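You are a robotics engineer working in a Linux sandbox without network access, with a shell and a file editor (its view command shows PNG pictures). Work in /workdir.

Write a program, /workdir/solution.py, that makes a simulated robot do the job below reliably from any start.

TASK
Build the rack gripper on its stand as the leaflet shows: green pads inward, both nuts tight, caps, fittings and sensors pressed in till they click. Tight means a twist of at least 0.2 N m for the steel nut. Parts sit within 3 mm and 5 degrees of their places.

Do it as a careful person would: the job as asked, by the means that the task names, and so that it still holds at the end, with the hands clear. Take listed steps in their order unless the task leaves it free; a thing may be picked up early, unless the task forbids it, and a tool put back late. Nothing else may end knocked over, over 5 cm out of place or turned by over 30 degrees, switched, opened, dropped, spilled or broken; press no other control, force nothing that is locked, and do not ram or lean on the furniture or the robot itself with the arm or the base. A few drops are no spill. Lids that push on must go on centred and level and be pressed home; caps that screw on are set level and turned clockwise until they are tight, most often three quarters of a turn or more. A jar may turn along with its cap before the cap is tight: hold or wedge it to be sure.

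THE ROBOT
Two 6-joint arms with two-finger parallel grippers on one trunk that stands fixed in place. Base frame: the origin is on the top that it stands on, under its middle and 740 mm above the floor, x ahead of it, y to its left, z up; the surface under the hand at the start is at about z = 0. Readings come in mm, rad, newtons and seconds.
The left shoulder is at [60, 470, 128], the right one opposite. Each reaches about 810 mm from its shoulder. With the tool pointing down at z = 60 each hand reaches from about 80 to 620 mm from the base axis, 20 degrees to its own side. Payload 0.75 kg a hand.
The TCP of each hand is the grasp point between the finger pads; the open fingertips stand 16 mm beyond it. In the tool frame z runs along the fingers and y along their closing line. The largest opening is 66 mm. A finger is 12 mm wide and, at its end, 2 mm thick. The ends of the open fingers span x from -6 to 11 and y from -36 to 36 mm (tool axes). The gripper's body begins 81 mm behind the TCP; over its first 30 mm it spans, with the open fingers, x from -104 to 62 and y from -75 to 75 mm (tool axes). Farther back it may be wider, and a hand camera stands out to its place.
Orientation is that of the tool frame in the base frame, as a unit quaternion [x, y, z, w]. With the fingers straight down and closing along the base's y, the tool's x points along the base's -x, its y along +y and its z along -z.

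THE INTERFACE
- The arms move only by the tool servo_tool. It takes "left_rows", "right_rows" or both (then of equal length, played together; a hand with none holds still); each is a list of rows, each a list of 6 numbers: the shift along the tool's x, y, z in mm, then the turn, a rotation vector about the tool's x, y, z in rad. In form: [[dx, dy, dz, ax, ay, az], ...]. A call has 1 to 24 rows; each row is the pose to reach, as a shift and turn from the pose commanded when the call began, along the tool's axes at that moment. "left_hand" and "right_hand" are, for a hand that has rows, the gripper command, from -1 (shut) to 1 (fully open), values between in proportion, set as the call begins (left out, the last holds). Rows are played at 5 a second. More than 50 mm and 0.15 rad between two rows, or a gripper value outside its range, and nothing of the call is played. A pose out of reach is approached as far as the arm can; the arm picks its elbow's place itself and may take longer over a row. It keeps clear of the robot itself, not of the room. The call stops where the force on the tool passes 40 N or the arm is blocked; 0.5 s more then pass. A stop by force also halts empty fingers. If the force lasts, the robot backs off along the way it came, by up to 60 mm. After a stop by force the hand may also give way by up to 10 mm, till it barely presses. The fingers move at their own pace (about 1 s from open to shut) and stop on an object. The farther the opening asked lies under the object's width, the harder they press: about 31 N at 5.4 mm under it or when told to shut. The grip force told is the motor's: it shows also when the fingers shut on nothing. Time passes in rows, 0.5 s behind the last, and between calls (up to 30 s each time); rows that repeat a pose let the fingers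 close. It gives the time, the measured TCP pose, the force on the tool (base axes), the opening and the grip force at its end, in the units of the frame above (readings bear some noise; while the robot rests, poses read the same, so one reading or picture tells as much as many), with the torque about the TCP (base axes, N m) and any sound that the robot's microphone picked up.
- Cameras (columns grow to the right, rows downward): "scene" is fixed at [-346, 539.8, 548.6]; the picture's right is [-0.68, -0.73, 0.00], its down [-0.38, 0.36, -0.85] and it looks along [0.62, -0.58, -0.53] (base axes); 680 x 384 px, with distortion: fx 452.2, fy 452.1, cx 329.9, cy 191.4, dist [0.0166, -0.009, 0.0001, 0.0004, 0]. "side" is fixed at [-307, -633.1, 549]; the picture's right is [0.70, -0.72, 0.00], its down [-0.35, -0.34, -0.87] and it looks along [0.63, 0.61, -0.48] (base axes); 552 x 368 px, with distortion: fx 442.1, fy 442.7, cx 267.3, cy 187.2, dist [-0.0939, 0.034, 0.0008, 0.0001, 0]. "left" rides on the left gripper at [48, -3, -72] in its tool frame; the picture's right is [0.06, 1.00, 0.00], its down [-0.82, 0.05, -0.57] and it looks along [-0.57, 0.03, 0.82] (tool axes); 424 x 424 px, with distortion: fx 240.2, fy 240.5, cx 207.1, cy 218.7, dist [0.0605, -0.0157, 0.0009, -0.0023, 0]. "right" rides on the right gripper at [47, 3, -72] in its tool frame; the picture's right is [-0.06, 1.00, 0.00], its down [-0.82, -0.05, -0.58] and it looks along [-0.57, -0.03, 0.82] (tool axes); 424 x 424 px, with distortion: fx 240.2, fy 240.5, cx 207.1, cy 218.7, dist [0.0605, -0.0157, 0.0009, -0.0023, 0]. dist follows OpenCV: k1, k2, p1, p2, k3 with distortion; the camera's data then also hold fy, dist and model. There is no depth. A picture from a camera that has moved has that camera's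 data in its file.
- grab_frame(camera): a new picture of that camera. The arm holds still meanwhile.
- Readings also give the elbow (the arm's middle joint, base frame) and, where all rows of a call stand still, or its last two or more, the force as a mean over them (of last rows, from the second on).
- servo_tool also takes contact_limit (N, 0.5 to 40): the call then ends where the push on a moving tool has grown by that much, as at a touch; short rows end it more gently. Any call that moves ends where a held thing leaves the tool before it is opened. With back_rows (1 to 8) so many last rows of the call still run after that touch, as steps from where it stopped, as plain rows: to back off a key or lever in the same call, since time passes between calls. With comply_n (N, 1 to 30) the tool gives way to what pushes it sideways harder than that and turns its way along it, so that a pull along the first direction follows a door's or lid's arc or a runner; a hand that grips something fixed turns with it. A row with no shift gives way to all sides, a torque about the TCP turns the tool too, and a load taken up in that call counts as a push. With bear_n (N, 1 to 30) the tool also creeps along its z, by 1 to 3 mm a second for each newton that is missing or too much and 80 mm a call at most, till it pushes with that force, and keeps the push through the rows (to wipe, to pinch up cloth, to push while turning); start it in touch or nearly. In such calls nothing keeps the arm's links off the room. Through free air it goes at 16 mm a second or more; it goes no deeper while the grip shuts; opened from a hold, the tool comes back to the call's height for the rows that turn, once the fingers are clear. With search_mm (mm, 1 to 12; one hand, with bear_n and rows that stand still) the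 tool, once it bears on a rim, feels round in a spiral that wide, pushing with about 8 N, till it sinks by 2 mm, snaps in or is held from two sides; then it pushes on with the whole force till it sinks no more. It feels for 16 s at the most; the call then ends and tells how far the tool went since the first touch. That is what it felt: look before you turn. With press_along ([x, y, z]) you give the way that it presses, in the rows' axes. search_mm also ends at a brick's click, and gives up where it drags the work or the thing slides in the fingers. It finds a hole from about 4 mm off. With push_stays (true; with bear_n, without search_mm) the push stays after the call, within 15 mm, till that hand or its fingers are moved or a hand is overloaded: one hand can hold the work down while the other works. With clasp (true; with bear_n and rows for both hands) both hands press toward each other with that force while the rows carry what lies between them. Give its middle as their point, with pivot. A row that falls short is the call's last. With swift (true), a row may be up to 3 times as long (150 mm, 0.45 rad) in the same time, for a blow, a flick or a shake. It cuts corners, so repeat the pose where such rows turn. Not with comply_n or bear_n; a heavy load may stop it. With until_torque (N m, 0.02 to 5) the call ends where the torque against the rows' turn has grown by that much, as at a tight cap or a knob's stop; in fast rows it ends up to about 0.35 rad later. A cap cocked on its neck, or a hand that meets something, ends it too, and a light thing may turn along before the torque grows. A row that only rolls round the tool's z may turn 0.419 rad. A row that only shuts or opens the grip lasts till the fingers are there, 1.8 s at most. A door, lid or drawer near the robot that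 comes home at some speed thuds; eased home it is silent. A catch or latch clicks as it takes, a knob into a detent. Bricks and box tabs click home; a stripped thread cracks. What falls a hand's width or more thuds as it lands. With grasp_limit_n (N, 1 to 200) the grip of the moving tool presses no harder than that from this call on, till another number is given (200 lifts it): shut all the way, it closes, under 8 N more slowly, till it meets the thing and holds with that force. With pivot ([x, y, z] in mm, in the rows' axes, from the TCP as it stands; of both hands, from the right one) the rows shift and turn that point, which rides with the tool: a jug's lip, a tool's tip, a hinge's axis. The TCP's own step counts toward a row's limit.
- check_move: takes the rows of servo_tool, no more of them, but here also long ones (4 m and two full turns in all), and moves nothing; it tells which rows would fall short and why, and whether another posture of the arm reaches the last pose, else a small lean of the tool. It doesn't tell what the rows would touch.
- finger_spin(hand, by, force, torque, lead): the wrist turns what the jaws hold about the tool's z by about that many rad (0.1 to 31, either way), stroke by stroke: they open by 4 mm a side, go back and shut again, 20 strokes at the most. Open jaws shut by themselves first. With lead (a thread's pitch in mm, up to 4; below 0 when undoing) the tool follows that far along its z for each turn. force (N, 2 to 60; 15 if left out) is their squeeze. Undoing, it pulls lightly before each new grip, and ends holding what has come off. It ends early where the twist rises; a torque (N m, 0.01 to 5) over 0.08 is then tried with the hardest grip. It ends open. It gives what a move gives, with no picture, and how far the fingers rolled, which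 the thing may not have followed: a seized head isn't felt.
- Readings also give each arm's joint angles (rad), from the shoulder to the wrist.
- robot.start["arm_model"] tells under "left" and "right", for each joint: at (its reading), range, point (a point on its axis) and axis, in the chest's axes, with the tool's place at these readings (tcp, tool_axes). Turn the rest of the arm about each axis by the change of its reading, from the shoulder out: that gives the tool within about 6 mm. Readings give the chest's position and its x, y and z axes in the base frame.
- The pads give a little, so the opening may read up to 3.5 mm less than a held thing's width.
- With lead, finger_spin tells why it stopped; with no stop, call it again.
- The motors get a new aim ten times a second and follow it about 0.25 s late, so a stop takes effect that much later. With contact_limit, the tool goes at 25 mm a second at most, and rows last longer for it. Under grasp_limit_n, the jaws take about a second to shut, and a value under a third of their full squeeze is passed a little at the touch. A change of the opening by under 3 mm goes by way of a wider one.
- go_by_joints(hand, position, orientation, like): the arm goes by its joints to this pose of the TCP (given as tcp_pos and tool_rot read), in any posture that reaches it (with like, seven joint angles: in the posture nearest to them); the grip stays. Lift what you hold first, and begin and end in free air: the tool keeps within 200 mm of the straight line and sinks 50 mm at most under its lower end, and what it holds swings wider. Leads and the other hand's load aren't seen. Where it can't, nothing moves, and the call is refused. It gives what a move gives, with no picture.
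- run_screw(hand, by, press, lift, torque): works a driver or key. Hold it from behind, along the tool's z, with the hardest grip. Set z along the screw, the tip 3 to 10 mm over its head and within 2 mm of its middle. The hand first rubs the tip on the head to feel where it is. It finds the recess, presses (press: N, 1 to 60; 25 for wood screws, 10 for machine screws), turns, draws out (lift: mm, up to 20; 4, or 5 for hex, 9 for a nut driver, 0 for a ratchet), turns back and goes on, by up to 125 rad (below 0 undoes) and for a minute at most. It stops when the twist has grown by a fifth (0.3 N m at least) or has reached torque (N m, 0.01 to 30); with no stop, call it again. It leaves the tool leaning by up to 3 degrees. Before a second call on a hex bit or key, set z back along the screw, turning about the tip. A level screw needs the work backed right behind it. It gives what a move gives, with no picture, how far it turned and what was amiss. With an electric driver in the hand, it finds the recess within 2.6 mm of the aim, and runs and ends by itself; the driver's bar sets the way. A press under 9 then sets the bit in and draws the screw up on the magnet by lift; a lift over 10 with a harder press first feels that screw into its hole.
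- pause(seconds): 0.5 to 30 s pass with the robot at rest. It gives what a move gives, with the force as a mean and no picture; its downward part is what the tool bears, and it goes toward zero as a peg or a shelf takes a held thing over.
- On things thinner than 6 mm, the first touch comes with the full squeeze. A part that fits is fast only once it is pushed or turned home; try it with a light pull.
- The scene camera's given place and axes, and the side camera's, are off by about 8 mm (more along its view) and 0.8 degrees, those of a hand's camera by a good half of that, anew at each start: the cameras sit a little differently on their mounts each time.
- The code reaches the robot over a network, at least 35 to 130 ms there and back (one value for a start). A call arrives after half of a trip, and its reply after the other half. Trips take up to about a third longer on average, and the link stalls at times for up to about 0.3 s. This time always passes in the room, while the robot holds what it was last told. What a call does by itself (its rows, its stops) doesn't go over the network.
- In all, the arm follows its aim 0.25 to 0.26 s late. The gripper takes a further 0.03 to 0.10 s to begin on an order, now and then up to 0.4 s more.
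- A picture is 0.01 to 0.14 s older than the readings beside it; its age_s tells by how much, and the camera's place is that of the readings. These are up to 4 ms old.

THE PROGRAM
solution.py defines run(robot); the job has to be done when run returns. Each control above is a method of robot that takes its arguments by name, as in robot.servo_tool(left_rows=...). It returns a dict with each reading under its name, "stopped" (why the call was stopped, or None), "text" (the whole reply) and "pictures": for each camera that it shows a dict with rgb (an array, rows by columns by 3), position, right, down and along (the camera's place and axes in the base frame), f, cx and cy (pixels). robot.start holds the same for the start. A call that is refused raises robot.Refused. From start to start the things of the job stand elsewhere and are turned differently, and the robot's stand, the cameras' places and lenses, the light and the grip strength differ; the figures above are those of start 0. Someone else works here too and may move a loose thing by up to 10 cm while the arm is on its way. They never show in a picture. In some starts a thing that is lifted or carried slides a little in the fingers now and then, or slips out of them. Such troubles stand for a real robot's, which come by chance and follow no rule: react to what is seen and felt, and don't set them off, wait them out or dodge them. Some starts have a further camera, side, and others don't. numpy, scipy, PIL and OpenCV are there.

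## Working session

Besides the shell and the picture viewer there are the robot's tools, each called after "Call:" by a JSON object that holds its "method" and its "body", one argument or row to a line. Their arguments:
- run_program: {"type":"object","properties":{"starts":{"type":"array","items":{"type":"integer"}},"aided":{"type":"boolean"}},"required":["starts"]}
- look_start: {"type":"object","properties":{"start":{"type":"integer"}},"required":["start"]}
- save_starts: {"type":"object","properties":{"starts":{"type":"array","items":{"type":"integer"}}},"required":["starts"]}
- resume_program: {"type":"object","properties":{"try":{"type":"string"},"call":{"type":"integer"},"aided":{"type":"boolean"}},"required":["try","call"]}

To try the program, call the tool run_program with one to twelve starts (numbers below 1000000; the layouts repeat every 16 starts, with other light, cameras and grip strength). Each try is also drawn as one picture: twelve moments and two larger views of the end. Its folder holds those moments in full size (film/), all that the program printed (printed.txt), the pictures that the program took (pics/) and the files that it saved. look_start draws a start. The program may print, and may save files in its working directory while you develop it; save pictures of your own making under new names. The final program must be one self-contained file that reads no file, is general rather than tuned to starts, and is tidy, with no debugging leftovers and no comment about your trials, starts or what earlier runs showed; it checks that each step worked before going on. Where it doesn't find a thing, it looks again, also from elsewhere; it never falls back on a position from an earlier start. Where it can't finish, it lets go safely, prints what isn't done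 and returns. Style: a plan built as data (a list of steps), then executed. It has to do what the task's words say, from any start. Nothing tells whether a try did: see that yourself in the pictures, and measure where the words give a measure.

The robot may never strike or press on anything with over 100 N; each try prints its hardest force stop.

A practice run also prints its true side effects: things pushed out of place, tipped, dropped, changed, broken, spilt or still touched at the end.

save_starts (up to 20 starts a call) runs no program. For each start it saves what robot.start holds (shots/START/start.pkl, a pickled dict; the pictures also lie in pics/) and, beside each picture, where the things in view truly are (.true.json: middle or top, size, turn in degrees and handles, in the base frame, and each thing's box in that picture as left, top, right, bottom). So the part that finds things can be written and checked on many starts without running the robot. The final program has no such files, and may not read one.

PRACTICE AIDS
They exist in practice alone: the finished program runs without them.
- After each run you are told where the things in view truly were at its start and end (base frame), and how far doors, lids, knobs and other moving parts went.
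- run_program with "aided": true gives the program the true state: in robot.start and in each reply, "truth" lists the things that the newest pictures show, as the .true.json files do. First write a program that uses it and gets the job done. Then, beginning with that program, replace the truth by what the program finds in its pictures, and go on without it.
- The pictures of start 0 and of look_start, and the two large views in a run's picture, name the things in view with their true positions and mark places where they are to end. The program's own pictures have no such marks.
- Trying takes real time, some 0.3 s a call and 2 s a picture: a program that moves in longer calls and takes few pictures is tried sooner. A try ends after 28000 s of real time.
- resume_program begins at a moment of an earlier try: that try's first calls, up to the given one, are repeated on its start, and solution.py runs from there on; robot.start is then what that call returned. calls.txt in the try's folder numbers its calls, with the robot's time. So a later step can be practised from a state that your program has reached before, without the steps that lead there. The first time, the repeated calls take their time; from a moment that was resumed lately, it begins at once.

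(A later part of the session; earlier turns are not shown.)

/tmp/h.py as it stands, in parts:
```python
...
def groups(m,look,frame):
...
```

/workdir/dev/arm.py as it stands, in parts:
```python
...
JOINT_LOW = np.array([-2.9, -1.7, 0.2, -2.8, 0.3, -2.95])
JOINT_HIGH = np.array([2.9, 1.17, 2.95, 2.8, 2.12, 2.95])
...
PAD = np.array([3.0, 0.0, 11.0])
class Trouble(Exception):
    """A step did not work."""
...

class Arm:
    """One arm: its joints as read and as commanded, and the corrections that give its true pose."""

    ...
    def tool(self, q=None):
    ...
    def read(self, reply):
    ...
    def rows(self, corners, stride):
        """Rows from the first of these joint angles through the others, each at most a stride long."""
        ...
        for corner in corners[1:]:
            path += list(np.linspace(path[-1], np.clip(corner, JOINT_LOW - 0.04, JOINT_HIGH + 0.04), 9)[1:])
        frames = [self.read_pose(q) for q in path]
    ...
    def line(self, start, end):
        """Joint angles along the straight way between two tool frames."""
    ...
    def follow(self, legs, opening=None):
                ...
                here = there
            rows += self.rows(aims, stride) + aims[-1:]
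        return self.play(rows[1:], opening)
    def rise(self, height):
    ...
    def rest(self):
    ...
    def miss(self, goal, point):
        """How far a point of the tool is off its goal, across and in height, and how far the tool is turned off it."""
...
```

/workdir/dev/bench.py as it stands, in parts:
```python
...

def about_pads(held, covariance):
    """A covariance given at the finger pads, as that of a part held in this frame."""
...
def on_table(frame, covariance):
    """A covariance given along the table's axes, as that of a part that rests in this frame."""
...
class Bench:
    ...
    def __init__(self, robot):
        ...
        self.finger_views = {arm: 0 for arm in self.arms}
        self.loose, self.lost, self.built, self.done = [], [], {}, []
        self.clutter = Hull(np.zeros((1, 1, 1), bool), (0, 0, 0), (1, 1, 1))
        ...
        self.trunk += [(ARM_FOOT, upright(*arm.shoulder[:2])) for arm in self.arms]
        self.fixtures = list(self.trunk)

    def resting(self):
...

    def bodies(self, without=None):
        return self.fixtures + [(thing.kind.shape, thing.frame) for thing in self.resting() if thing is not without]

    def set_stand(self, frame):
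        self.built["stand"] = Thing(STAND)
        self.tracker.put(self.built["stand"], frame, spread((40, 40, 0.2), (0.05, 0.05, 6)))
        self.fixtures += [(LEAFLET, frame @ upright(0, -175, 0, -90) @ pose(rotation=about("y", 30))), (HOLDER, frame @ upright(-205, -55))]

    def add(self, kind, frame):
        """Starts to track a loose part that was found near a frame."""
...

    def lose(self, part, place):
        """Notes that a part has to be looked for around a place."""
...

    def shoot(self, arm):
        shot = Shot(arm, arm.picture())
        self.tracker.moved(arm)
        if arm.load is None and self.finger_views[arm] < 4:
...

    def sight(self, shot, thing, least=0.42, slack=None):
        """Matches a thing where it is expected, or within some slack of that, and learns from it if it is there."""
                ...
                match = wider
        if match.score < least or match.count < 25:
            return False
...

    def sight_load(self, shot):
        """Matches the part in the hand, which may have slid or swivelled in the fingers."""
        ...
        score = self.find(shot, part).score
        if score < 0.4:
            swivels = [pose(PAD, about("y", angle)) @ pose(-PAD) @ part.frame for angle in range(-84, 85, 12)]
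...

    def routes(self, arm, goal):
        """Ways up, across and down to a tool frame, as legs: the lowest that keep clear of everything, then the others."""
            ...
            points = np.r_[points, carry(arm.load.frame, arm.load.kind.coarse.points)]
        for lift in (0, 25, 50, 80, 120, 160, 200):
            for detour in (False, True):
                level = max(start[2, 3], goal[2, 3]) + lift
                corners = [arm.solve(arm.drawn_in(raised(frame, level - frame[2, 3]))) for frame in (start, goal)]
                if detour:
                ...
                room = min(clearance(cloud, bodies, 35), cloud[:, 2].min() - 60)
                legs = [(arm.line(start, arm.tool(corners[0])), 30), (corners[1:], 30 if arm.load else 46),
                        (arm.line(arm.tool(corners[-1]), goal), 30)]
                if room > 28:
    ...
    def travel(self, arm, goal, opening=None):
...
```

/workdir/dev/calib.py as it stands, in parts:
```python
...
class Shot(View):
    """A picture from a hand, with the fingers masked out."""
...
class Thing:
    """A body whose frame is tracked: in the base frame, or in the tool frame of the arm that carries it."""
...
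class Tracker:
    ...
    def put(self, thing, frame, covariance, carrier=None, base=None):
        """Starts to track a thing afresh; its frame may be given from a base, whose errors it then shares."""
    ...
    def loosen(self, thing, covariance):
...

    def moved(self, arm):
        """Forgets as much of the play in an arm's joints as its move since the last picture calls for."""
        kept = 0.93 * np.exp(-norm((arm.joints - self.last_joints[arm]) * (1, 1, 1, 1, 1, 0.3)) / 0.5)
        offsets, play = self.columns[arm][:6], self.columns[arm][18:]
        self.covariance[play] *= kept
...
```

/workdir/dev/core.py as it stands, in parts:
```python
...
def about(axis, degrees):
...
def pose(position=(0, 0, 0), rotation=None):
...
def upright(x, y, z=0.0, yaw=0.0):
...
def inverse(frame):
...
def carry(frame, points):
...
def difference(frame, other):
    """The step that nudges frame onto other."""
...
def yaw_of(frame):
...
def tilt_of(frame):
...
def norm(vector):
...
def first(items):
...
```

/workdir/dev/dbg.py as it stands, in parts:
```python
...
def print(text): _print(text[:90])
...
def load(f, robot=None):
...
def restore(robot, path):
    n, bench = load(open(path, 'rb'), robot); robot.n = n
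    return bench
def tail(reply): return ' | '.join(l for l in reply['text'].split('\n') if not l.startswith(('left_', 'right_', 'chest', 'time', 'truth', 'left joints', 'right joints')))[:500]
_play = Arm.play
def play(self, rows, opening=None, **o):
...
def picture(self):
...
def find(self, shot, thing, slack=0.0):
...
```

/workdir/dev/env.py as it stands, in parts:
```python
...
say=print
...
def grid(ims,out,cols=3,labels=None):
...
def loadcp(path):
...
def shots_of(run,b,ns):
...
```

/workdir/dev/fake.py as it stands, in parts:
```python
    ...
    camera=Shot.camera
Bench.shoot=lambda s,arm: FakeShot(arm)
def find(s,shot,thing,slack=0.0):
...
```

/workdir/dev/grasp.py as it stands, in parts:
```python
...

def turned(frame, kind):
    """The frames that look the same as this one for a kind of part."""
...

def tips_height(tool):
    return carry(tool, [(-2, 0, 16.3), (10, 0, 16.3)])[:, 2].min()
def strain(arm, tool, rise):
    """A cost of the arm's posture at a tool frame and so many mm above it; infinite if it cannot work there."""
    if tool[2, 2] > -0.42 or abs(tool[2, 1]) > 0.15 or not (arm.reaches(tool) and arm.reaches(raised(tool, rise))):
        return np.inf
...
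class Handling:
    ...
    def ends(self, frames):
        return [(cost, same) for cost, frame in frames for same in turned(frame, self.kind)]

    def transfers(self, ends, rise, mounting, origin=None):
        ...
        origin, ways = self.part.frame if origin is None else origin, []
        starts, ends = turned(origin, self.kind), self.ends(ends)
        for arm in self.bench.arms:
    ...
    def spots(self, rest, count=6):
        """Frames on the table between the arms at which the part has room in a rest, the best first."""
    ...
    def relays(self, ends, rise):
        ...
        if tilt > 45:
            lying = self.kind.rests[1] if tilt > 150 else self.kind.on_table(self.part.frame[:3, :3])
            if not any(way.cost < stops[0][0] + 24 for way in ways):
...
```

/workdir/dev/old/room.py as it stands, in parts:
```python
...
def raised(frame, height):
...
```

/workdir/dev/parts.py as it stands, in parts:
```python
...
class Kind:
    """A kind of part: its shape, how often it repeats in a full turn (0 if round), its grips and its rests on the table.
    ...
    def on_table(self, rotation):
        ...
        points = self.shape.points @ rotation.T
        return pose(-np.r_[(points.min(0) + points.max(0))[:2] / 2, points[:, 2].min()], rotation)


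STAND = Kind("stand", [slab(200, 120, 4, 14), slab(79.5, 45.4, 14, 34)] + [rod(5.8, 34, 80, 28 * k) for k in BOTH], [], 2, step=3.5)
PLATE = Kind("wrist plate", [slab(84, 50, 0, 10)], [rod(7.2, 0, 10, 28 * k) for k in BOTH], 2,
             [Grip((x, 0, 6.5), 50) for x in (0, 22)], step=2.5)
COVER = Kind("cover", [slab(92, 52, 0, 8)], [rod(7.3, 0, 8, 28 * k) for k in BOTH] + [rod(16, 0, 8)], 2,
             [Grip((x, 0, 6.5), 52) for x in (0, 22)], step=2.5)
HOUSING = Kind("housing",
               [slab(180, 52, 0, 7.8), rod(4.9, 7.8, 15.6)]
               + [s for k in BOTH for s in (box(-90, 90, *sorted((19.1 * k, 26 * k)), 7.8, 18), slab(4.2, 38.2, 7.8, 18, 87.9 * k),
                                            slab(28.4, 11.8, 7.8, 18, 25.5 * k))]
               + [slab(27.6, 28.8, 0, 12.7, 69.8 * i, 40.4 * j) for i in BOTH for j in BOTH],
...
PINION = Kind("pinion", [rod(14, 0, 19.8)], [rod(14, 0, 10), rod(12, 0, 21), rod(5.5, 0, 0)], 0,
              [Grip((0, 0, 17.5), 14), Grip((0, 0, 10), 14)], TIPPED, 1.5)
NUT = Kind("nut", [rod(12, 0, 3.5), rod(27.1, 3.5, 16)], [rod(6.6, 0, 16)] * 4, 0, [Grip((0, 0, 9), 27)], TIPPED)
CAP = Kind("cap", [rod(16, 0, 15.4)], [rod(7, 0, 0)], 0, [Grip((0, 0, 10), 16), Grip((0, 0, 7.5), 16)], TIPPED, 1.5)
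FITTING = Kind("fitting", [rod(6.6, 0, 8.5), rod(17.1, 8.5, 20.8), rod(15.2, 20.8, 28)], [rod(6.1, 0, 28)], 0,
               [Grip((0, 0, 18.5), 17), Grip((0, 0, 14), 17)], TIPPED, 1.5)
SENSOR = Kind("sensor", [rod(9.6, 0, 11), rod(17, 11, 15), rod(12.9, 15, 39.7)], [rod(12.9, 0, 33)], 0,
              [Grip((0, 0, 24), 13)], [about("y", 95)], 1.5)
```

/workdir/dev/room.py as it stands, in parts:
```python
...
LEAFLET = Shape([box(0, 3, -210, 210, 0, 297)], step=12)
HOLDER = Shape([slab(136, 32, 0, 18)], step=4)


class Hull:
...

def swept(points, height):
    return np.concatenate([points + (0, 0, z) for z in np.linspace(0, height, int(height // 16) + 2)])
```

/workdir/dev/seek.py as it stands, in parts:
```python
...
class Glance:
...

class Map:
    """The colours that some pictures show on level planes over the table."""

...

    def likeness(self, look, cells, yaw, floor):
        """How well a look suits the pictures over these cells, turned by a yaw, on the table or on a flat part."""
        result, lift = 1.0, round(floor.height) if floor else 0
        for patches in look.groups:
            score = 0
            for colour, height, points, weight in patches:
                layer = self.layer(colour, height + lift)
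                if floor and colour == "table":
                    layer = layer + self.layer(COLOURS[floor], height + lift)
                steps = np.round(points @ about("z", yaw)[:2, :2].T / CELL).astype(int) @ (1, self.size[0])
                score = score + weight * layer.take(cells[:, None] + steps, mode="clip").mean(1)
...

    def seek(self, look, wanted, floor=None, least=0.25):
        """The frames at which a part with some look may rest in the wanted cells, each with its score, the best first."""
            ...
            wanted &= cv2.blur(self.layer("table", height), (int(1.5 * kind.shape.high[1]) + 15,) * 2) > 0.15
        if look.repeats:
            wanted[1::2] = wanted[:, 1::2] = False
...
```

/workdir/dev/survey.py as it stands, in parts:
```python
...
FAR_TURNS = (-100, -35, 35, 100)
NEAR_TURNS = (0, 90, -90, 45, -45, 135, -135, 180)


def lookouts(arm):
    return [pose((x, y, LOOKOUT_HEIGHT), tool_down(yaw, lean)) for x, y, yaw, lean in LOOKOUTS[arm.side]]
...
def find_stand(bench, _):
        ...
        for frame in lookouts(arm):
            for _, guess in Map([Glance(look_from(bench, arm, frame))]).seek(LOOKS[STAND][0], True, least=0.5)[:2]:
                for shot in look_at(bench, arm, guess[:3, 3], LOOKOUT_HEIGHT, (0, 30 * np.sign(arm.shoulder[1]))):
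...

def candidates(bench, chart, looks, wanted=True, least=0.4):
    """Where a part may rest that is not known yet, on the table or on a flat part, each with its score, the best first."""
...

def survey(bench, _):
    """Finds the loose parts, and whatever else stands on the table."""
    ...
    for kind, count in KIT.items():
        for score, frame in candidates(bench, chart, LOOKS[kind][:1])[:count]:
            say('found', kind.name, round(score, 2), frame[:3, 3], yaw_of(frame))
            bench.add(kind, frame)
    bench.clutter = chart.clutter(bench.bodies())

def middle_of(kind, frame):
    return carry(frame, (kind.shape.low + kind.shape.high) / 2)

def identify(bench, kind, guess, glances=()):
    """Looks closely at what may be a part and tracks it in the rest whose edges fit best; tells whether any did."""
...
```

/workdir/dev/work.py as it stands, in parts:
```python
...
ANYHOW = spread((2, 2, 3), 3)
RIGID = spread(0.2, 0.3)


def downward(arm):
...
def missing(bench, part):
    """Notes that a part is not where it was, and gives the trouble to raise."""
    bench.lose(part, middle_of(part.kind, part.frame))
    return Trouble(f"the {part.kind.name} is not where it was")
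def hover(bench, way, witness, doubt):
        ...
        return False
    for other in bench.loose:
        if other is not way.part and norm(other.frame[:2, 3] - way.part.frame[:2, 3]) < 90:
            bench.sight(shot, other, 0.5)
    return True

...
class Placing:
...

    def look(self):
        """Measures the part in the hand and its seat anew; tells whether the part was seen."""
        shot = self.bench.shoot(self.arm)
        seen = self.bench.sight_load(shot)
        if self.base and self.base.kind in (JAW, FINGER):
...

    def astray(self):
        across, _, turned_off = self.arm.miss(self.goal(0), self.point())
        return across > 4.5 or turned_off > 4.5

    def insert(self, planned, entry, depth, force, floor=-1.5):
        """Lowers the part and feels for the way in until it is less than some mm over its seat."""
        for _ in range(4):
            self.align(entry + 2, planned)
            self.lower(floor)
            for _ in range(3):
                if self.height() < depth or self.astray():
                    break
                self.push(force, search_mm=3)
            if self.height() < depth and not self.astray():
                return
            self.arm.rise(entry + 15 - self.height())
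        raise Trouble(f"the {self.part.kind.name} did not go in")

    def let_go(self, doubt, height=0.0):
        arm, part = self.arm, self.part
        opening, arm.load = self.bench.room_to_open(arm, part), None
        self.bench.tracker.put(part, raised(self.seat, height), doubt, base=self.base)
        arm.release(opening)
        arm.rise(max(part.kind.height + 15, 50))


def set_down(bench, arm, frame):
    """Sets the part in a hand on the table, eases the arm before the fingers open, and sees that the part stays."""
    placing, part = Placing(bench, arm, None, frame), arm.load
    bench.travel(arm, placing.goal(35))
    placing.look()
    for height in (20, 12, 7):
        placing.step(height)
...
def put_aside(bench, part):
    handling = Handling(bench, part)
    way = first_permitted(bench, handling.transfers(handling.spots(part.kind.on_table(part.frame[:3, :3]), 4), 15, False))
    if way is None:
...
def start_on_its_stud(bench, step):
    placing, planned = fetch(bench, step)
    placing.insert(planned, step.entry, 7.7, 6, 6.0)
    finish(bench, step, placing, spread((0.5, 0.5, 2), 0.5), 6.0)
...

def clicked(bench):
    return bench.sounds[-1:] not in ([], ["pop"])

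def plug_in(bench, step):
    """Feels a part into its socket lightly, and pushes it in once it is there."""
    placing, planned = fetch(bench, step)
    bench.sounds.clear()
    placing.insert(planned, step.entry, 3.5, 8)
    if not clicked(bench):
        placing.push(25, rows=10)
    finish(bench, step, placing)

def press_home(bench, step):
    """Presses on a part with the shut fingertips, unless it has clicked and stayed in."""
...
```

View /workdir/v/o.png

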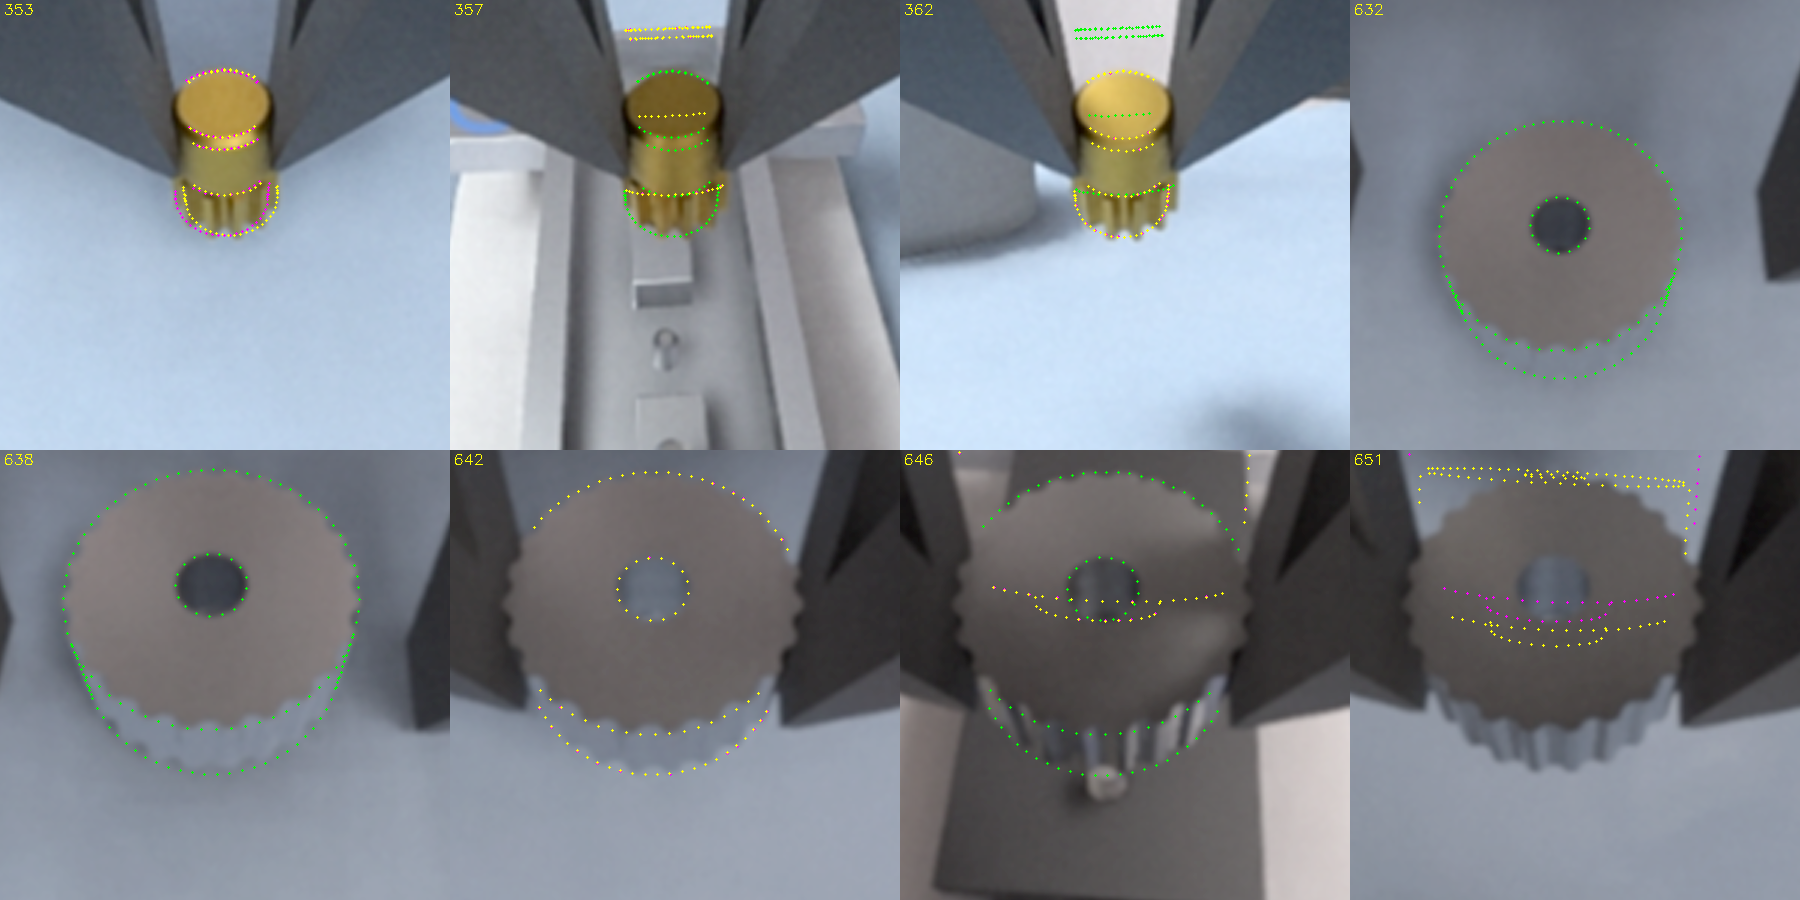

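```bash
cd /workdir; python3 - <<'E'
import re,glob,collections,numpy as np
np.set_printoptions(precision=2,suppress=True,linewidth=170)
D=collections.defaultdict(list)
for f in glob.glob('runs/029*/say.txt')+glob.glob('runs/030*/say.txt'):
    seen=set()
    for m in re.finditer(r' (\d+) see (.*) held ([\d.]+) n(\d+)',open(f).read()):
        if m[1] not in seen: seen.add(m[1]); D[m[2]].append(float(m[3]))
for k,v in D.items(): print(k,len(v),np.sort(v)[:8],np.percentile(v,[10,50,90]))
E
cat > /tmp/h2.py <<'E'
exec(open('/workdir/dev/env.py').read())
b=loadcp('030_start139/cp_1219.pkl'); S=shots_of('030_start139',b,range(1000,1160)); print(len(S)); m=Map([Glance(s) for s in S])
free=m.vacant(b.bodies(),0); edge=cv2.morphologyEx(np.uint8(free),cv2.MORPH_GRADIENT,np.ones((2,2),np.uint8))>0
def top(c,h):
    a=cv2.cvtColor(np.uint8(255*m.layer(c,h)),cv2.COLOR_GRAY2BGR); a[edge]=(0,0,255); return cv2.resize(a[150:460,200:400][::-1],None,fx=3,fy=3,interpolation=cv2.INTER_NEAREST)
grid([top('grey',14),top('other',14),top('other',24)],'/workdir/v/o.png',3)
for s,f in candidates(b,m,LOOKS[NUT],True,0.15)[:14]: print(round(s,2),middle_of(NUT,f),tilt_of(f))
E
python3 /tmp/h2.py
```

```text
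wrist plate 95 [0.34 0.45 0.73 0.74 0.74 0.76 0.77 0.77] [0.78 0.83 0.88]
housing 73 [0.29 0.41 0.58 0.58 0.62 0.62 0.62 0.62] [0.62 0.66 0.72]
pinion 94 [0.08 0.38 0.39 0.39 0.4  0.4  0.4  0.41] [0.42 0.49 0.57]
jaw 156 [0.15 0.24 0.29 0.32 0.33 0.34 0.41 0.41] [0.42 0.53 0.61]
sensor 16 [0.46 0.54 0.56 0.57 0.58 0.6  0.63 0.65] [0.55 0.66 0.72]
fitting 32 [0.52 0.52 0.54 0.55 0.56 0.57 0.59 0.59] [0.55 0.61 0.68]
cover 28 [0.59 0.59 0.62 0.63 0.63 0.64 0.65 0.66] [0.63 0.68 0.76]
nut 73 [0.02 0.33 0.35 0.35 0.36 0.37 0.38 0.38] [0.38 0.53 0.59]
finger 56 [0.51 0.53 0.53 0.53 0.54 0.55 0.56 0.57] [0.56 0.69 0.75]
cap 64 [0.05 0.12 0.45 0.48 0.5  0.5  0.52 0.53] [0.52 0.67 0.78]
34
0.69 [ 378.   -102.     13.54] 90.0
0.69 [ 382.   -222.     13.54] 90.0
0.59 [ 371.99 -222.      8.  ] 0.0
0.59 [ 378. -106.    8.] 180.0
0.56 [ 366. -224.    8.] 180.0
0.53 [502.   250.    13.54] 90.0
0.51 [508. 248.   8.] 180.0
0.48 [ 373.99 -106.      8.  ] 0.0
0.45 [ 382.   -126.     13.54] 90.0
0.39 [ 382. -204.    8.] 180.0
0.37 [ 377.99 -194.      8.  ] 0.0
0.37 [-84.01 346.     8.  ] 0.0
```

View /workdir/v/o.png

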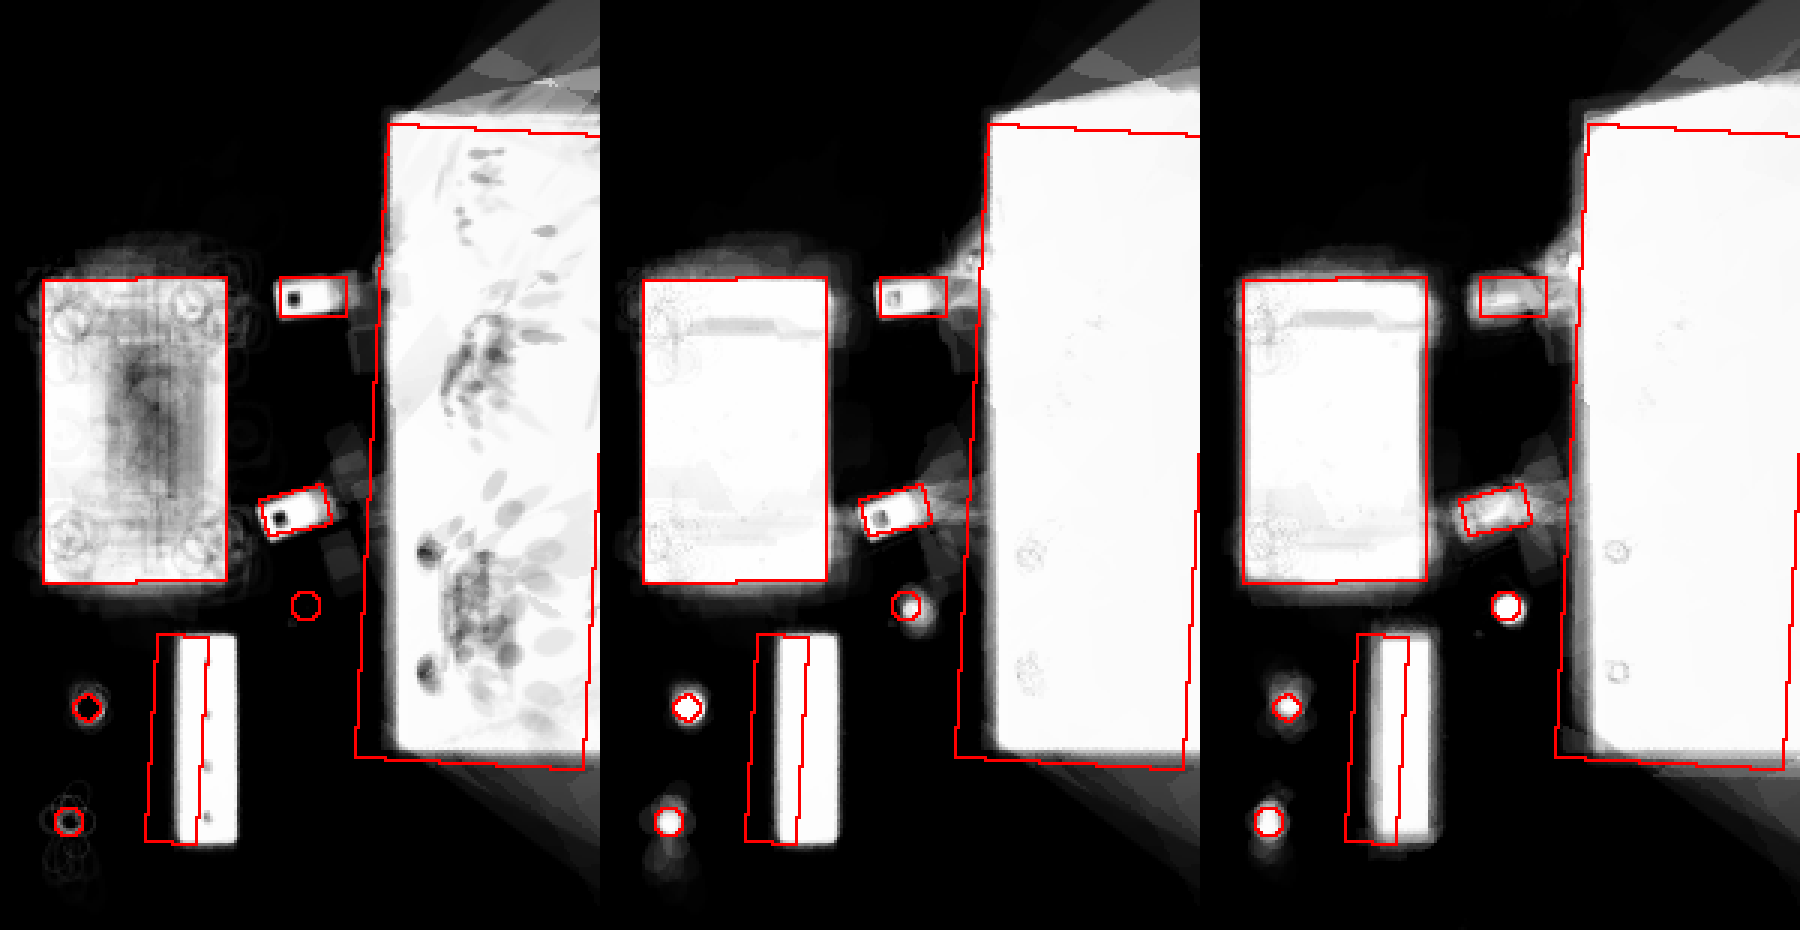

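```bash
cd /workdir/dev; cat > /tmp/ed.py <<'E'
def sub(f,a,b,n=1):
    s=open('/workdir/dev/'+f).read(); assert s.count(a)>=1,(f,a); assert n!=1 or s.count(a)==1,('many',f,a); open('/workdir/dev/'+f,'w').write(s.replace(a,b))
def between(f,a,b,new):
    s=open('/workdir/dev/'+f).read(); i=s.index(a); j=s.index(b,i+1) if b else len(s); open('/workdir/dev/'+f,'w').write(s[:i]+new+s[j:])
E
python3 - <<'E'
exec(open('/tmp/ed.py').read())
# parts
sub('parts.py','CAP = Kind("cap", [rod(16, 0, 15.4)], [rod(7, 0, 0)], 0,','CAP = Kind("cap", [rod(16.3, 0, 14.6)], [rod(12.3, 0, 16.6), rod(7, 0, 0)], 0,')
sub('parts.py','''points[:, 2].min()], rotation)
''','''points[:, 2].min()], rotation)

    def turned(self, frame):
        """The frames in which the part looks the same as in this one."""
        return [frame @ upright(0, 0, 0, yaw) for yaw in np.arange(0, 360, 360 / (self.repeats or 24))]

    def rest_near(self, frame):
        return max(self.rests, key=lambda rest: max(rest[2, :3] @ same[2, :3] for same in self.turned(frame)))

    def middle(self, frame):
        return carry(frame, (self.shape.low + self.shape.high) / 2)
''')
between('grasp.py','def turned(frame, kind):','def tips_height','')
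sub('grasp.py','for same in turned(frame, self.kind)]','for same in self.kind.turned(frame)]')
sub('grasp.py','turned(origin, self.kind), self.ends(ends)','self.kind.turned(origin), self.ends(ends)')
sub('grasp.py','abs(tool[2, 1]) > 0.15','abs(tool[2, 1]) > 0.35')
sub('grasp.py','''else self.kind.on_table(self.part.frame[:3, :3])''','''else self.kind.rest_near(self.part.frame)''')
between('survey.py','def middle_of','def identify','')
import re
for f in ('survey.py','work.py'):
    s=open(f).read(); s=s.replace('middle_of(part.kind, ','part.kind.middle(').replace('middle_of(kind, ','kind.middle('); open(f,'w').write(s)
sub('work.py','handling.spots(part.kind.on_table(part.frame[:3, :3]), 4)','handling.spots(part.kind.rest_near(part.frame), 4)')
# arm
sub('arm.py','''            path += list(np.linspace(path[-1], np.clip(corner, JOINT_LOW - 0.04, JOINT_HIGH + 0.04), 9)[1:])''','''            path += list(np.linspace(path[-1], in_range(corner), int(np.abs(corner - path[-1]).max() / 0.04) + 3)[1:])''')
sub('arm.py','rows += self.rows(aims, stride) + aims[-1:]','rows += self.rows(aims, stride) + [in_range(aims[-1])]')
sub('arm.py','''class Arm:
''','''def in_range(q):
    return np.clip(q, JOINT_LOW - 0.04, JOINT_HIGH + 0.04)


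class Arm:
''')
# tracker
between('calib.py','    def moved(self, arm):','        offsets, play = self.columns','''    def moved(self, arm, pressed):
        """Forgets as much of the play in an arm's joints as its move since the last picture calls for; all of it after a push."""
        kept = 0.93 * np.exp(-norm((arm.joints - self.last_joints[arm]) * (1, 1, 1, 1, 1, 0.3)) / 0.5) * (not pressed)
''')
# bench
sub('room.py','''HOLDER = Shape([slab(136, 32, 0, 18)], step=4)
''','''HOLDER = Shape([slab(136, 32, 0, 18)], step=4)
BESIDE_THE_STAND = ((LEAFLET, upright(0, -175, 0, -90) @ pose(rotation=about("y", 30))), (HOLDER, upright(-205, -55)))
''')
sub('room.py','''def swept(points, height):
    return np.concatenate([points + (0, 0, z) for z in np.linspace(0, height, int(height // 16) + 2)])''','''def swept(points, height):
    return np.concatenate([points + (0, 0, z) for z in np.linspace(0, height, int(height // 16) + 2)])


def sidestep(points, frame, bodies):
    """The tool frame moved a little aside, if the hand's points can then pass up and down with more room."""
    column = swept(carry(raised(frame, 10), points), 110)
    if clearance(column, bodies, 12) == 12:
        return frame
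    shifts = [np.zeros(3)] + [about("z", yaw)[0] * 12 for yaw in range(0, 360, 45)]
    return pose(max(shifts, key=lambda shift: clearance(column + shift, bodies, 16) - 0.15 * norm(shift))) @ frame''')
sub('bench.py','''        self.fixtures = list(self.trunk)
''','')
sub('bench.py','self.loose, self.lost, self.built, self.done = [], [], {}, []','self.loose, self.lost, self.misses, self.built, self.done = [], [], [], {}, []')
between('bench.py','    def bodies(self','    def add(self','''    def bodies(self, without=None):
        beside = [(shape, self.built["stand"].frame @ place) for shape, place in BESIDE_THE_STAND if self.built]
        return self.trunk + beside + [(thing.kind.shape, thing.frame) for thing in self.resting() if thing is not without]

    def set_stand(self, frame):
        self.built["stand"] = Thing(STAND)
        self.tracker.put(self.built["stand"], frame, spread((40, 40, 0.2), (0.05, 0.05, 6)))

''')
between('bench.py','    def add(self','    def lose(self','''    def add(self, kind, frame, doubt):
        """Starts to track a loose part that was found near a frame."""
        self.loose.append(Thing(kind))
        self.tracker.put(self.loose[-1], frame, on_table(frame, doubt))
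        return self.loose[-1]

''')
sub('bench.py','''    def shoot(self, arm):
        shot = Shot(arm, arm.picture())
        self.tracker.moved(arm)''','''    def shoot(self, arm, pressed=False):
        shot = Shot(arm, arm.picture())
        self.tracker.moved(arm, pressed)''')
between('bench.py','    def sight(self','        if match.score < least or','''    def sight(self, shot, thing, least=0.42, slacks=()):
        """Matches a thing where it is expected, or with a slack if that fits clearly better, and learns from it if it is there."""
        match, needed = self.find(shot, thing), 0.0
        for slack in slacks:
            wider = self.find(shot, thing, slack) if match.score < 0.75 else match
            if wider.score > max(match.score + 0.1, least):
                match, needed = wider, slack
        self.tracker.loosen(thing, needed)
''')
between('bench.py','        if score < 0.4:','    def routes(self','''        if score < 0.27:
            swivels = [pose(PAD, about("y", angle)) @ pose(-PAD) @ part.frame for angle in range(-84, 85, 12)]
            match = max((shot.locate(part.kind.shape, inverse(arm.mount) @ held, about_pads(held, spread((3, 0.4, 3), (0.5, 5, 0.5))),
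                                     (), part.kind.coarse) for held in swivels), key=lambda match: match.score * match.count ** 0.5)
            say('   swivel', score, match.score, match.count, difference(pose(PAD), arm.mount @ match.frame @ inverse(part.frame) @ pose(PAD)) * (1, 1, 1, 57, 57, 57))
            if match.score > max(score + 0.2, 0.3):
                held = arm.mount @ match.frame
                self.tracker.put(part, held, about_pads(held, spread((1, 0.3, 1), (0.5, 3, 0.5))), carrier=arm)
        return self.sight(shot, part, 0.24, [about_pads(part.frame, slack) for slack in (SLID, SWIVELLED)[part.kind.repeats > 0:]])

''')
sub('bench.py','''def about_pads(held''','''SLID = spread((0.5, 0.1, 4), 0.5)
SWIVELLED = spread((1.5, 0.3, 4), (0.7, 6, 0.7))


def about_pads(held''')
sub('bench.py','''        for lift in (0, 25, 50''','''        aside, goal = raised(sidestep(points, start, bodies), 10), sidestep(points, goal, bodies)
        for lift in (0, 25, 50''')
sub('bench.py','''max(start[2, 3], goal[2, 3]) + lift''','''max(aside[2, 3], goal[2, 3]) + lift''')
sub('bench.py','''for frame in (start, goal)]''','''for frame in (aside, goal)]''')
sub('bench.py','''legs = [(arm.line(start, arm.tool(corners[0])), 30), (corners[1:], 30 if arm.load else 46),
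                        (arm.line(arm.tool(corners[-1]), goal), 30)]''','''legs = [(arm.line(start, aside) + arm.line(aside, arm.tool(corners[0])), 30), (corners[1:], 30 if arm.load else 46),
                        (arm.line(arm.tool(corners[-1]), goal), 30)]''')
# work
between('work.py','    def look(self):','        seen = self.bench.sight_load','''    def look(self, pressed=False):
        """Measures the part in the hand and its seat anew; tells whether the part was seen."""
        shot = self.bench.shoot(self.arm, pressed)
''')
between('work.py','    def astray(self):','    def let_go(self','''    def astray(self):
        across, _, turned_off = self.arm.miss(self.goal(0), self.point())
        return across > 4.5 or turned_off > 5.5

    def within(self, depth):
        return self.height() < depth and not self.astray()

    def feel_in(self, depth, force, floor):
        """Lowers the part and feels for the way in; tells whether it has clicked or is seen less than some mm over its seat."""
        self.bench.sounds.clear()
        self.lower(floor)
        for _ in range(3):
            if not (self.bench.clicked() or self.height() < depth or self.astray()):
                self.push(force, search_mm=3)
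        if self.part.kind in SNAPPING and self.within(depth) and not self.bench.clicked():
            self.push(25, rows=10)
        if self.bench.clicked() or not self.within(depth):
            return self.bench.clicked()
        seen = self.look(pressed=True)
        say('seen at', seen, round(self.height(), 1), self.arm.miss(self.goal(0), self.point()))
        return seen and self.within(depth + 3)

    def insert(self, planned, entry, depth, force, floor=-1.5):
        for _ in range(4):
            self.align(entry + 2, planned)
            if self.feel_in(depth, force, floor):
                return
            self.arm.rise(entry + 15 - self.height())
        raise Trouble(f"the {self.part.kind.name} did not go in")

''')
sub('work.py','''RIGID = spread(0.2, 0.3)
''','''RIGID = spread(0.2, 0.3)
SNAPPING = (CAP, FITTING, SENSOR)
''')
between('work.py','def clicked(bench):','def press_home','''def plug_in(bench, step):
    placing, planned = fetch(bench, step)
    placing.insert(planned, step.entry, 1.5, 8)
    finish(bench, step, placing)


''')
sub('work.py','clicked(bench)','bench.clicked()',0)
sub('bench.py','''    def shoot(self''','''    def clicked(self):
        return self.sounds[-1:] not in ([], ["pop"])

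    def shoot(self''')
sub('work.py','placing.insert(planned, step.entry, 7.7, 6, 6.0)','placing.insert(planned, step.entry, 5.0, 6, 6.0)')
sub('work.py','''    placing, part = Placing(bench, arm, None, frame), arm.load
    bench.travel(arm, placing.goal(35))
    placing.look()
''','''    placing, part, planned = Placing(bench, arm, None, frame), arm.load, arm.load.frame
    bench.travel(arm, placing.goal(35))
    placing.look()
    placing.check_hold(planned)
''')
# seek
sub('seek.py','''    def likeness(self, look, cells, yaw, floor):
        """How well a look suits the pictures over these cells, turned by a yaw, on the table or on a flat part."""
        result, lift = 1.0, round(floor.height) if floor else 0
''','''    def likeness(self, look, cells, yaw, floor):
        """How well a look suits the pictures over these cells of a floor, turned by a yaw."""
        result = 1.0
''')
sub('seek.py','''                layer = self.layer(colour, height + lift)
                if floor and colour == "table":
                    layer = layer + self.layer(COLOURS[floor], height + lift)
''','''                layer = self.surroundings(floor, height) if colour == "table" else self.layer(colour, height + floor.height)
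''')
sub('seek.py','''    def likeness(self''','''    def surroundings(self, floor, height):
        """Where a floor shows, as seen at a height over it; what is known to stand beside it counts partly."""
        if (floor, height) not in self.layers:
            shown = sum(self.layer(colour, height + floor.height) for colour in {"table", floor.colour})
            self.layers[floor, height] = np.maximum(shown, 0.7 * np.logical_not(floor.cells))
        return self.layers[floor, height]

    def likeness(self''')
between('seek.py','    def seek(self','        if look.repeats:','''    def seek(self, look, floor, wanted=True, least=0.25):
        """The frames at which a part with some look may rest in the wanted cells of a floor, each with its score, the best first."""
        kind, (colour, height, *_), lift = look.kind, look.groups[0][0], floor.height
        wanted = wanted & floor.cells & (cv2.blur(self.layer(colour, height + lift), (look.reach, look.reach)) > 12 / look.reach ** 2)
        if floor.colour == "table":
            wanted &= cv2.blur(self.layer("table", height), (int(1.5 * kind.shape.high[1]) + 15,) * 2) > 0.15
''')
sub('seek.py','''class Map:
''','''class Floor:
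    """A level surface on which parts may rest: its colour, its height and its free cells."""

    def __init__(self, colour="table", height=0, cells=True):
        self.colour, self.height, self.cells = colour, height, cells


class Map:
''')
sub('survey.py','seek(LOOKS[STAND][0], True, least','seek(LOOKS[STAND][0], Floor(), least',0)
between('survey.py','def candidates(','def survey(','''def floors(bench, chart, kind):
    """The table, and for a small part the flat parts too, and the stand's base if the part's colour shows on it."""
    found = [Floor("table", 0, chart.vacant(bench.bodies(), 3))]
    flats = [(part, round(part.kind.height)) for part in bench.loose if part.kind in (PLATE, COVER) and not kind.repeats]
    flats += [(bench.built["stand"], 14)] * (COLOURS[kind] in ("red", "yellow", "blue"))
    for flat, height in flats:
        others = [(part.kind.shape, part.frame) for part in bench.resting() if part is not flat and part.kind is kind]
        found.append(Floor(COLOURS[flat.kind], height, ~chart.vacant([(flat.kind.shape, flat.frame)], 1) & chart.vacant(others, 6)))
    return found


def candidates(chart, looks, levels, wanted=True, least=0.4):
    """Where a part may rest that is not known yet, each with its score, the best first."""
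    return sorted((found for look in looks for floor in levels for found in chart.seek(look, floor, wanted, least)), key=first, reverse=True)


''')
sub('survey.py','candidates(bench, chart, LOOKS[kind][:1])[:count]','candidates(chart, LOOKS[kind][:1], floors(bench, chart, kind))[:count]')
sub('survey.py','bench.add(kind, frame)','bench.add(kind, frame, FLAT)')
sub('survey.py','''NEAR_TURNS = (0, 90, -90, 45, -45, 135, -135, 180)
''','''NEAR_TURNS = (0, 90, -90, 45, -45, 135, -135, 180)
FLAT = spread((5, 5, 0.2), (0.05, 0.05, 8))
LEANING = spread(5, 8)
''')
between('survey.py','def identify(',None,'''def evidence(match):
    return max(match.score - 0.25, 0) * match.count


def try_out(bench, probe, shots, frame, doubt):
    """Fits a part to the picture that it suits best and then to all of them; gives the evidence, its frame and its doubt."""
    bench.tracker.put(probe, frame, on_table(frame, doubt))
    shot, match = max(((shot, bench.find(shot, probe)) for shot in shots), key=lambda pair: evidence(pair[1]))
    frame = shot.camera @ match.frame
    bench.tracker.put(probe, frame, np.linalg.inv(np.linalg.inv(on_table(frame, doubt)) + match.information) + spread(0.7, 0.3))
    matches = [match for shot in shots for match in [bench.find(shot, probe)] if match.count > 25]
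    say('   trial', doubt is LEANING, frame[:3, 3], round(tilt_of(frame)), round(yaw_of(frame)), [(round(m.score, 2), m.count) for m in matches])
    fits = matches and np.median([match.score for match in matches]) > 0.4
    if not fits or any(norm(other.kind.middle(other.frame) - probe.kind.middle(frame)) < 10 for other in bench.resting()):
        return 0.0, frame, doubt
    return sum(map(evidence, matches)) * (0.75 if doubt is LEANING else 1), frame, doubt


def guesses(kind, frame):
    """The frames that a map can hardly tell from this one."""
    turns = (0,) if not 45 < tilt_of(frame) < 135 else range(0, 360, 30) if kind in (CAP, NUT, PINION) else (0, 180)
    return [pose(kind.middle(frame), about("z", yaw)) @ pose(-kind.middle(frame)) @ frame for yaw in turns]


def identify(bench, kind, guess, glances=()):
    """Looks closely at what may be a part and tracks it in the rest whose edges fit best; tells whether any did."""
    middle = kind.middle(guess)
    shots = list(islice(look_closely(bench, middle), 3))
    for shot in shots:
        bench.sight_around(shot, middle)
    chart, probe = Map([*glances, *map(Glance, shots)]), Thing(kind)
    levels, wanted = floors(bench, chart, kind), chart.around(middle, 45)
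    frames = [guess] + [same for look in LOOKS[kind] for _, frame in candidates(chart, [look], levels, wanted, 0.1)[:1] for same in guesses(kind, frame)]
    trials = sorted((try_out(bench, probe, shots, frame, FLAT) for frame in frames if shots), key=first, reverse=True)
    trials += [try_out(bench, probe, shots, frame, LEANING) for frame in [guess, raised(guess, 8)] + [frame for _, frame, _ in trials[:2]] if shots]
    weight, frame, doubt = max(trials, key=first, default=(0, None, None))
    if weight:
        part = bench.add(kind, frame if doubt is LEANING else laid_flat(kind, frame, levels), doubt / 4)
        for shot in shots:
            bench.sight(shot, part)
        say('identified', kind.name, kind.middle(part.frame), tilt_of(part.frame), yaw_of(part.frame))
    return weight > 0


def search(bench, kind, place=None):
    """Looks for a part around a place, or else all over the table; tells whether it was found."""
    if place is None:
        chart, wanted = look_around(bench), True
    else:
        below = place * (1, 1, 0)
        shots = chain.from_iterable(look_at(bench, arm, below, 270, FAR_TURNS) for arm in arms_near(bench, below))
        chart = Map([Glance(shot) for shot in islice(shots, 4)])
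        wanted = chart.around(place, 220)
    found = candidates(chart, LOOKS[kind], floors(bench, chart, kind), wanted, 0.2)
    misses = lambda frame: sum(norm(kind.middle(frame)[:2] - spot) < 30 for spot in bench.misses)
    for _ in range(4 if found else 0):
        score, frame = max(found, key=lambda pair: pair[0] * 0.3 ** misses(pair[1]))
        say('again', kind.name, round(score, 2), kind.middle(frame), tilt_of(frame), yaw_of(frame))
        if identify(bench, kind, frame, chart.glances):
            return True
        bench.misses.append(kind.middle(frame)[:2])
    return False
''')
sub('survey.py','''bench.add(kind, frame if doubt is LEANING else laid_flat(kind, frame, levels), doubt / 4)''','''bench.add(kind, frame, doubt / 4 + spread(1, 0.5))''')
sub('bench.py','''    def sight_load(self''','''    def sight_around(self, shot, place, without=None):
        """Matches the loose parts that stand near a place."""
        for part in self.loose:
            if part is not without and norm(part.frame[:2, 3] - place[:2]) < 90:
                self.sight(shot, part, 0.5)

    def sight_load(self''')
sub('work.py','''    for other in bench.loose:
        if other is not way.part and norm(other.frame[:2, 3] - way.part.frame[:2, 3]) < 90:
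            bench.sight(shot, other, 0.5)
''','''    bench.sight_around(shot, way.part.frame[:3, 3], way.part)
''')
sub('env.py',"    return b\n\ndef shots_of","    b.misses=getattr(b,'misses',[])\n    return b\n\ndef shots_of")
sub('dbg.py',"    n, bench = load(open(path, 'rb'), robot); robot.n = n\n","    n, bench = load(open(path, 'rb'), robot); robot.n = n; bench.misses = getattr(bench, 'misses', [])\n")
sub('fake.py','Bench.shoot=lambda s,arm:','Bench.shoot=lambda s,arm,p=0:')
E
cat > t14.py <<'E'
# offline identify on logged close pictures
exec(open('/workdir/dev/env.py').read())
for run,cp,kind,far,near in (('030_start142',521,COVER,range(521,543),(547,552,558)),('030_start144',1289,CAP,range(1289,1311),(1314,1319,1324))):
    b=loadcp(f'{run}/cp_{cp}.pkl'); b.loose=[p for p in b.loose if p.carrier is None]
    for a in b.arms: a.load=None
    F=shots_of(run,b,far); N=shots_of(run,b,near); print(run,len(F),len(N))
    look_at=lambda *a: iter(F); look_closely=lambda *a: iter(N); t=time.time()
    print(search(b,kind,np.array([430,70,0.])),time.time()-t)
E
python3 t14.py
```

```text
030_start142 4 3
again cover 0.89 [418.  86.   4.] 0.0 138.0
   trial False [424.51  88.27  -2.69] 0 131 [(0.19, 189), (0.47, 212), (0.24, 212)]
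   trial False [424.53  88.32  -2.77] 0 131 [(0.19, 189), (0.47, 212), (0.23, 212)]
   trial True [417.27  82.54   7.27] 8 136 [(0.59, 182), (0.68, 221), (0.78, 223)]
   trial True [417.3   82.56   7.31] 8 136 [(0.59, 182), (0.68, 221), (0.78, 223)]
   trial True [417.28  82.54   7.28] 8 136 [(0.59, 182), (0.68, 221), (0.78, 223)]
   trial True [417.28  82.54   7.29] 8 136 [(0.59, 182), (0.68, 221), (0.78, 223)]
identified cover [418.84  82.53  10.96] 8.340412603820871 135.37803338641243
True 6.53694748878479
030_start144 4 3
again cap 0.97 [482.    50.     8.14] 90.0 -168.0
   trial False [497.65  50.43   5.74] 90 179 [(0.52, 164), (0.56, 164), (0.56, 164)]
   trial False [489.31  50.7   -0.6 ] 0 0 [(0.22, 164), (0.23, 164), (0.49, 164)]
   trial False [497.65  50.28   5.74] 90 178 [(0.52, 164), (0.56, 164), (0.57, 164)]
   trial False [496.3   49.92   7.3 ] 90 -180 [(0.52, 164), (0.53, 164), (0.54, 164)]
   trial False [509.37  39.24   9.12] 90 -130 [(0.29, 157), (0.08, 163), (0.12, 163)]
   trial False [493.28  57.68   8.37] 90 -86 [(0.29, 163), (0.19, 143), (0.35, 125)]
   trial False [486.31  59.14   7.76] 90 -61 [(0.32, 158), (0.16, 156), (0.2, 161)]
   trial False [481.03  50.54   7.58] 90 -3 [(0.46, 161), (0.5, 159), (0.51, 157)]
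   trial False [483.12  50.87   5.6 ] 90 -2 [(0.47, 162), (0.53, 160), (0.54, 156)]
   trial False [482.24  51.39   5.58] 91 3 [(0.47, 163), (0.51, 160), (0.52, 155)]
   trial False [484.91  42.65   8.34] 90 87 [(0.25, 163), (0.18, 162), (0.39, 157)]
   trial False [493.86  42.57   8.37] 90 91 [(0.25, 163), (0.19, 155), (0.42, 126)]
   trial False [493.82  46.22   7.76] 90 122 [(0.32, 164), (0.13, 137), (0.18, 155)]
   trial False [497.53  50.13   5.92] 90 177 [(0.52, 164), (0.56, 163), (0.56, 164)]
   trial False [488.68  50.68  14.89] 180 12 [(0.22, 144), (0.23, 144), (0.45, 144)]
   trial True [499.32  52.21   1.81] 88 179 [(0.54, 164), (0.6, 164), (0.58, 164)]
   trial True [499.05  52.08   2.25] 88 179 [(0.54, 164), (0.6, 164), (0.58, 164)]
   trial True [499.58  52.3    1.41] 88 178 [(0.54, 164), (0.6, 164), (0.58, 164)]
   trial True [499.58  52.29   1.42] 88 178 [(0.54, 164), (0.6, 164), (0.58, 164)]
identified cap [488.13  49.64   6.71] 89.1245759480358 178.13807543728674
True 5.802120923995972
```

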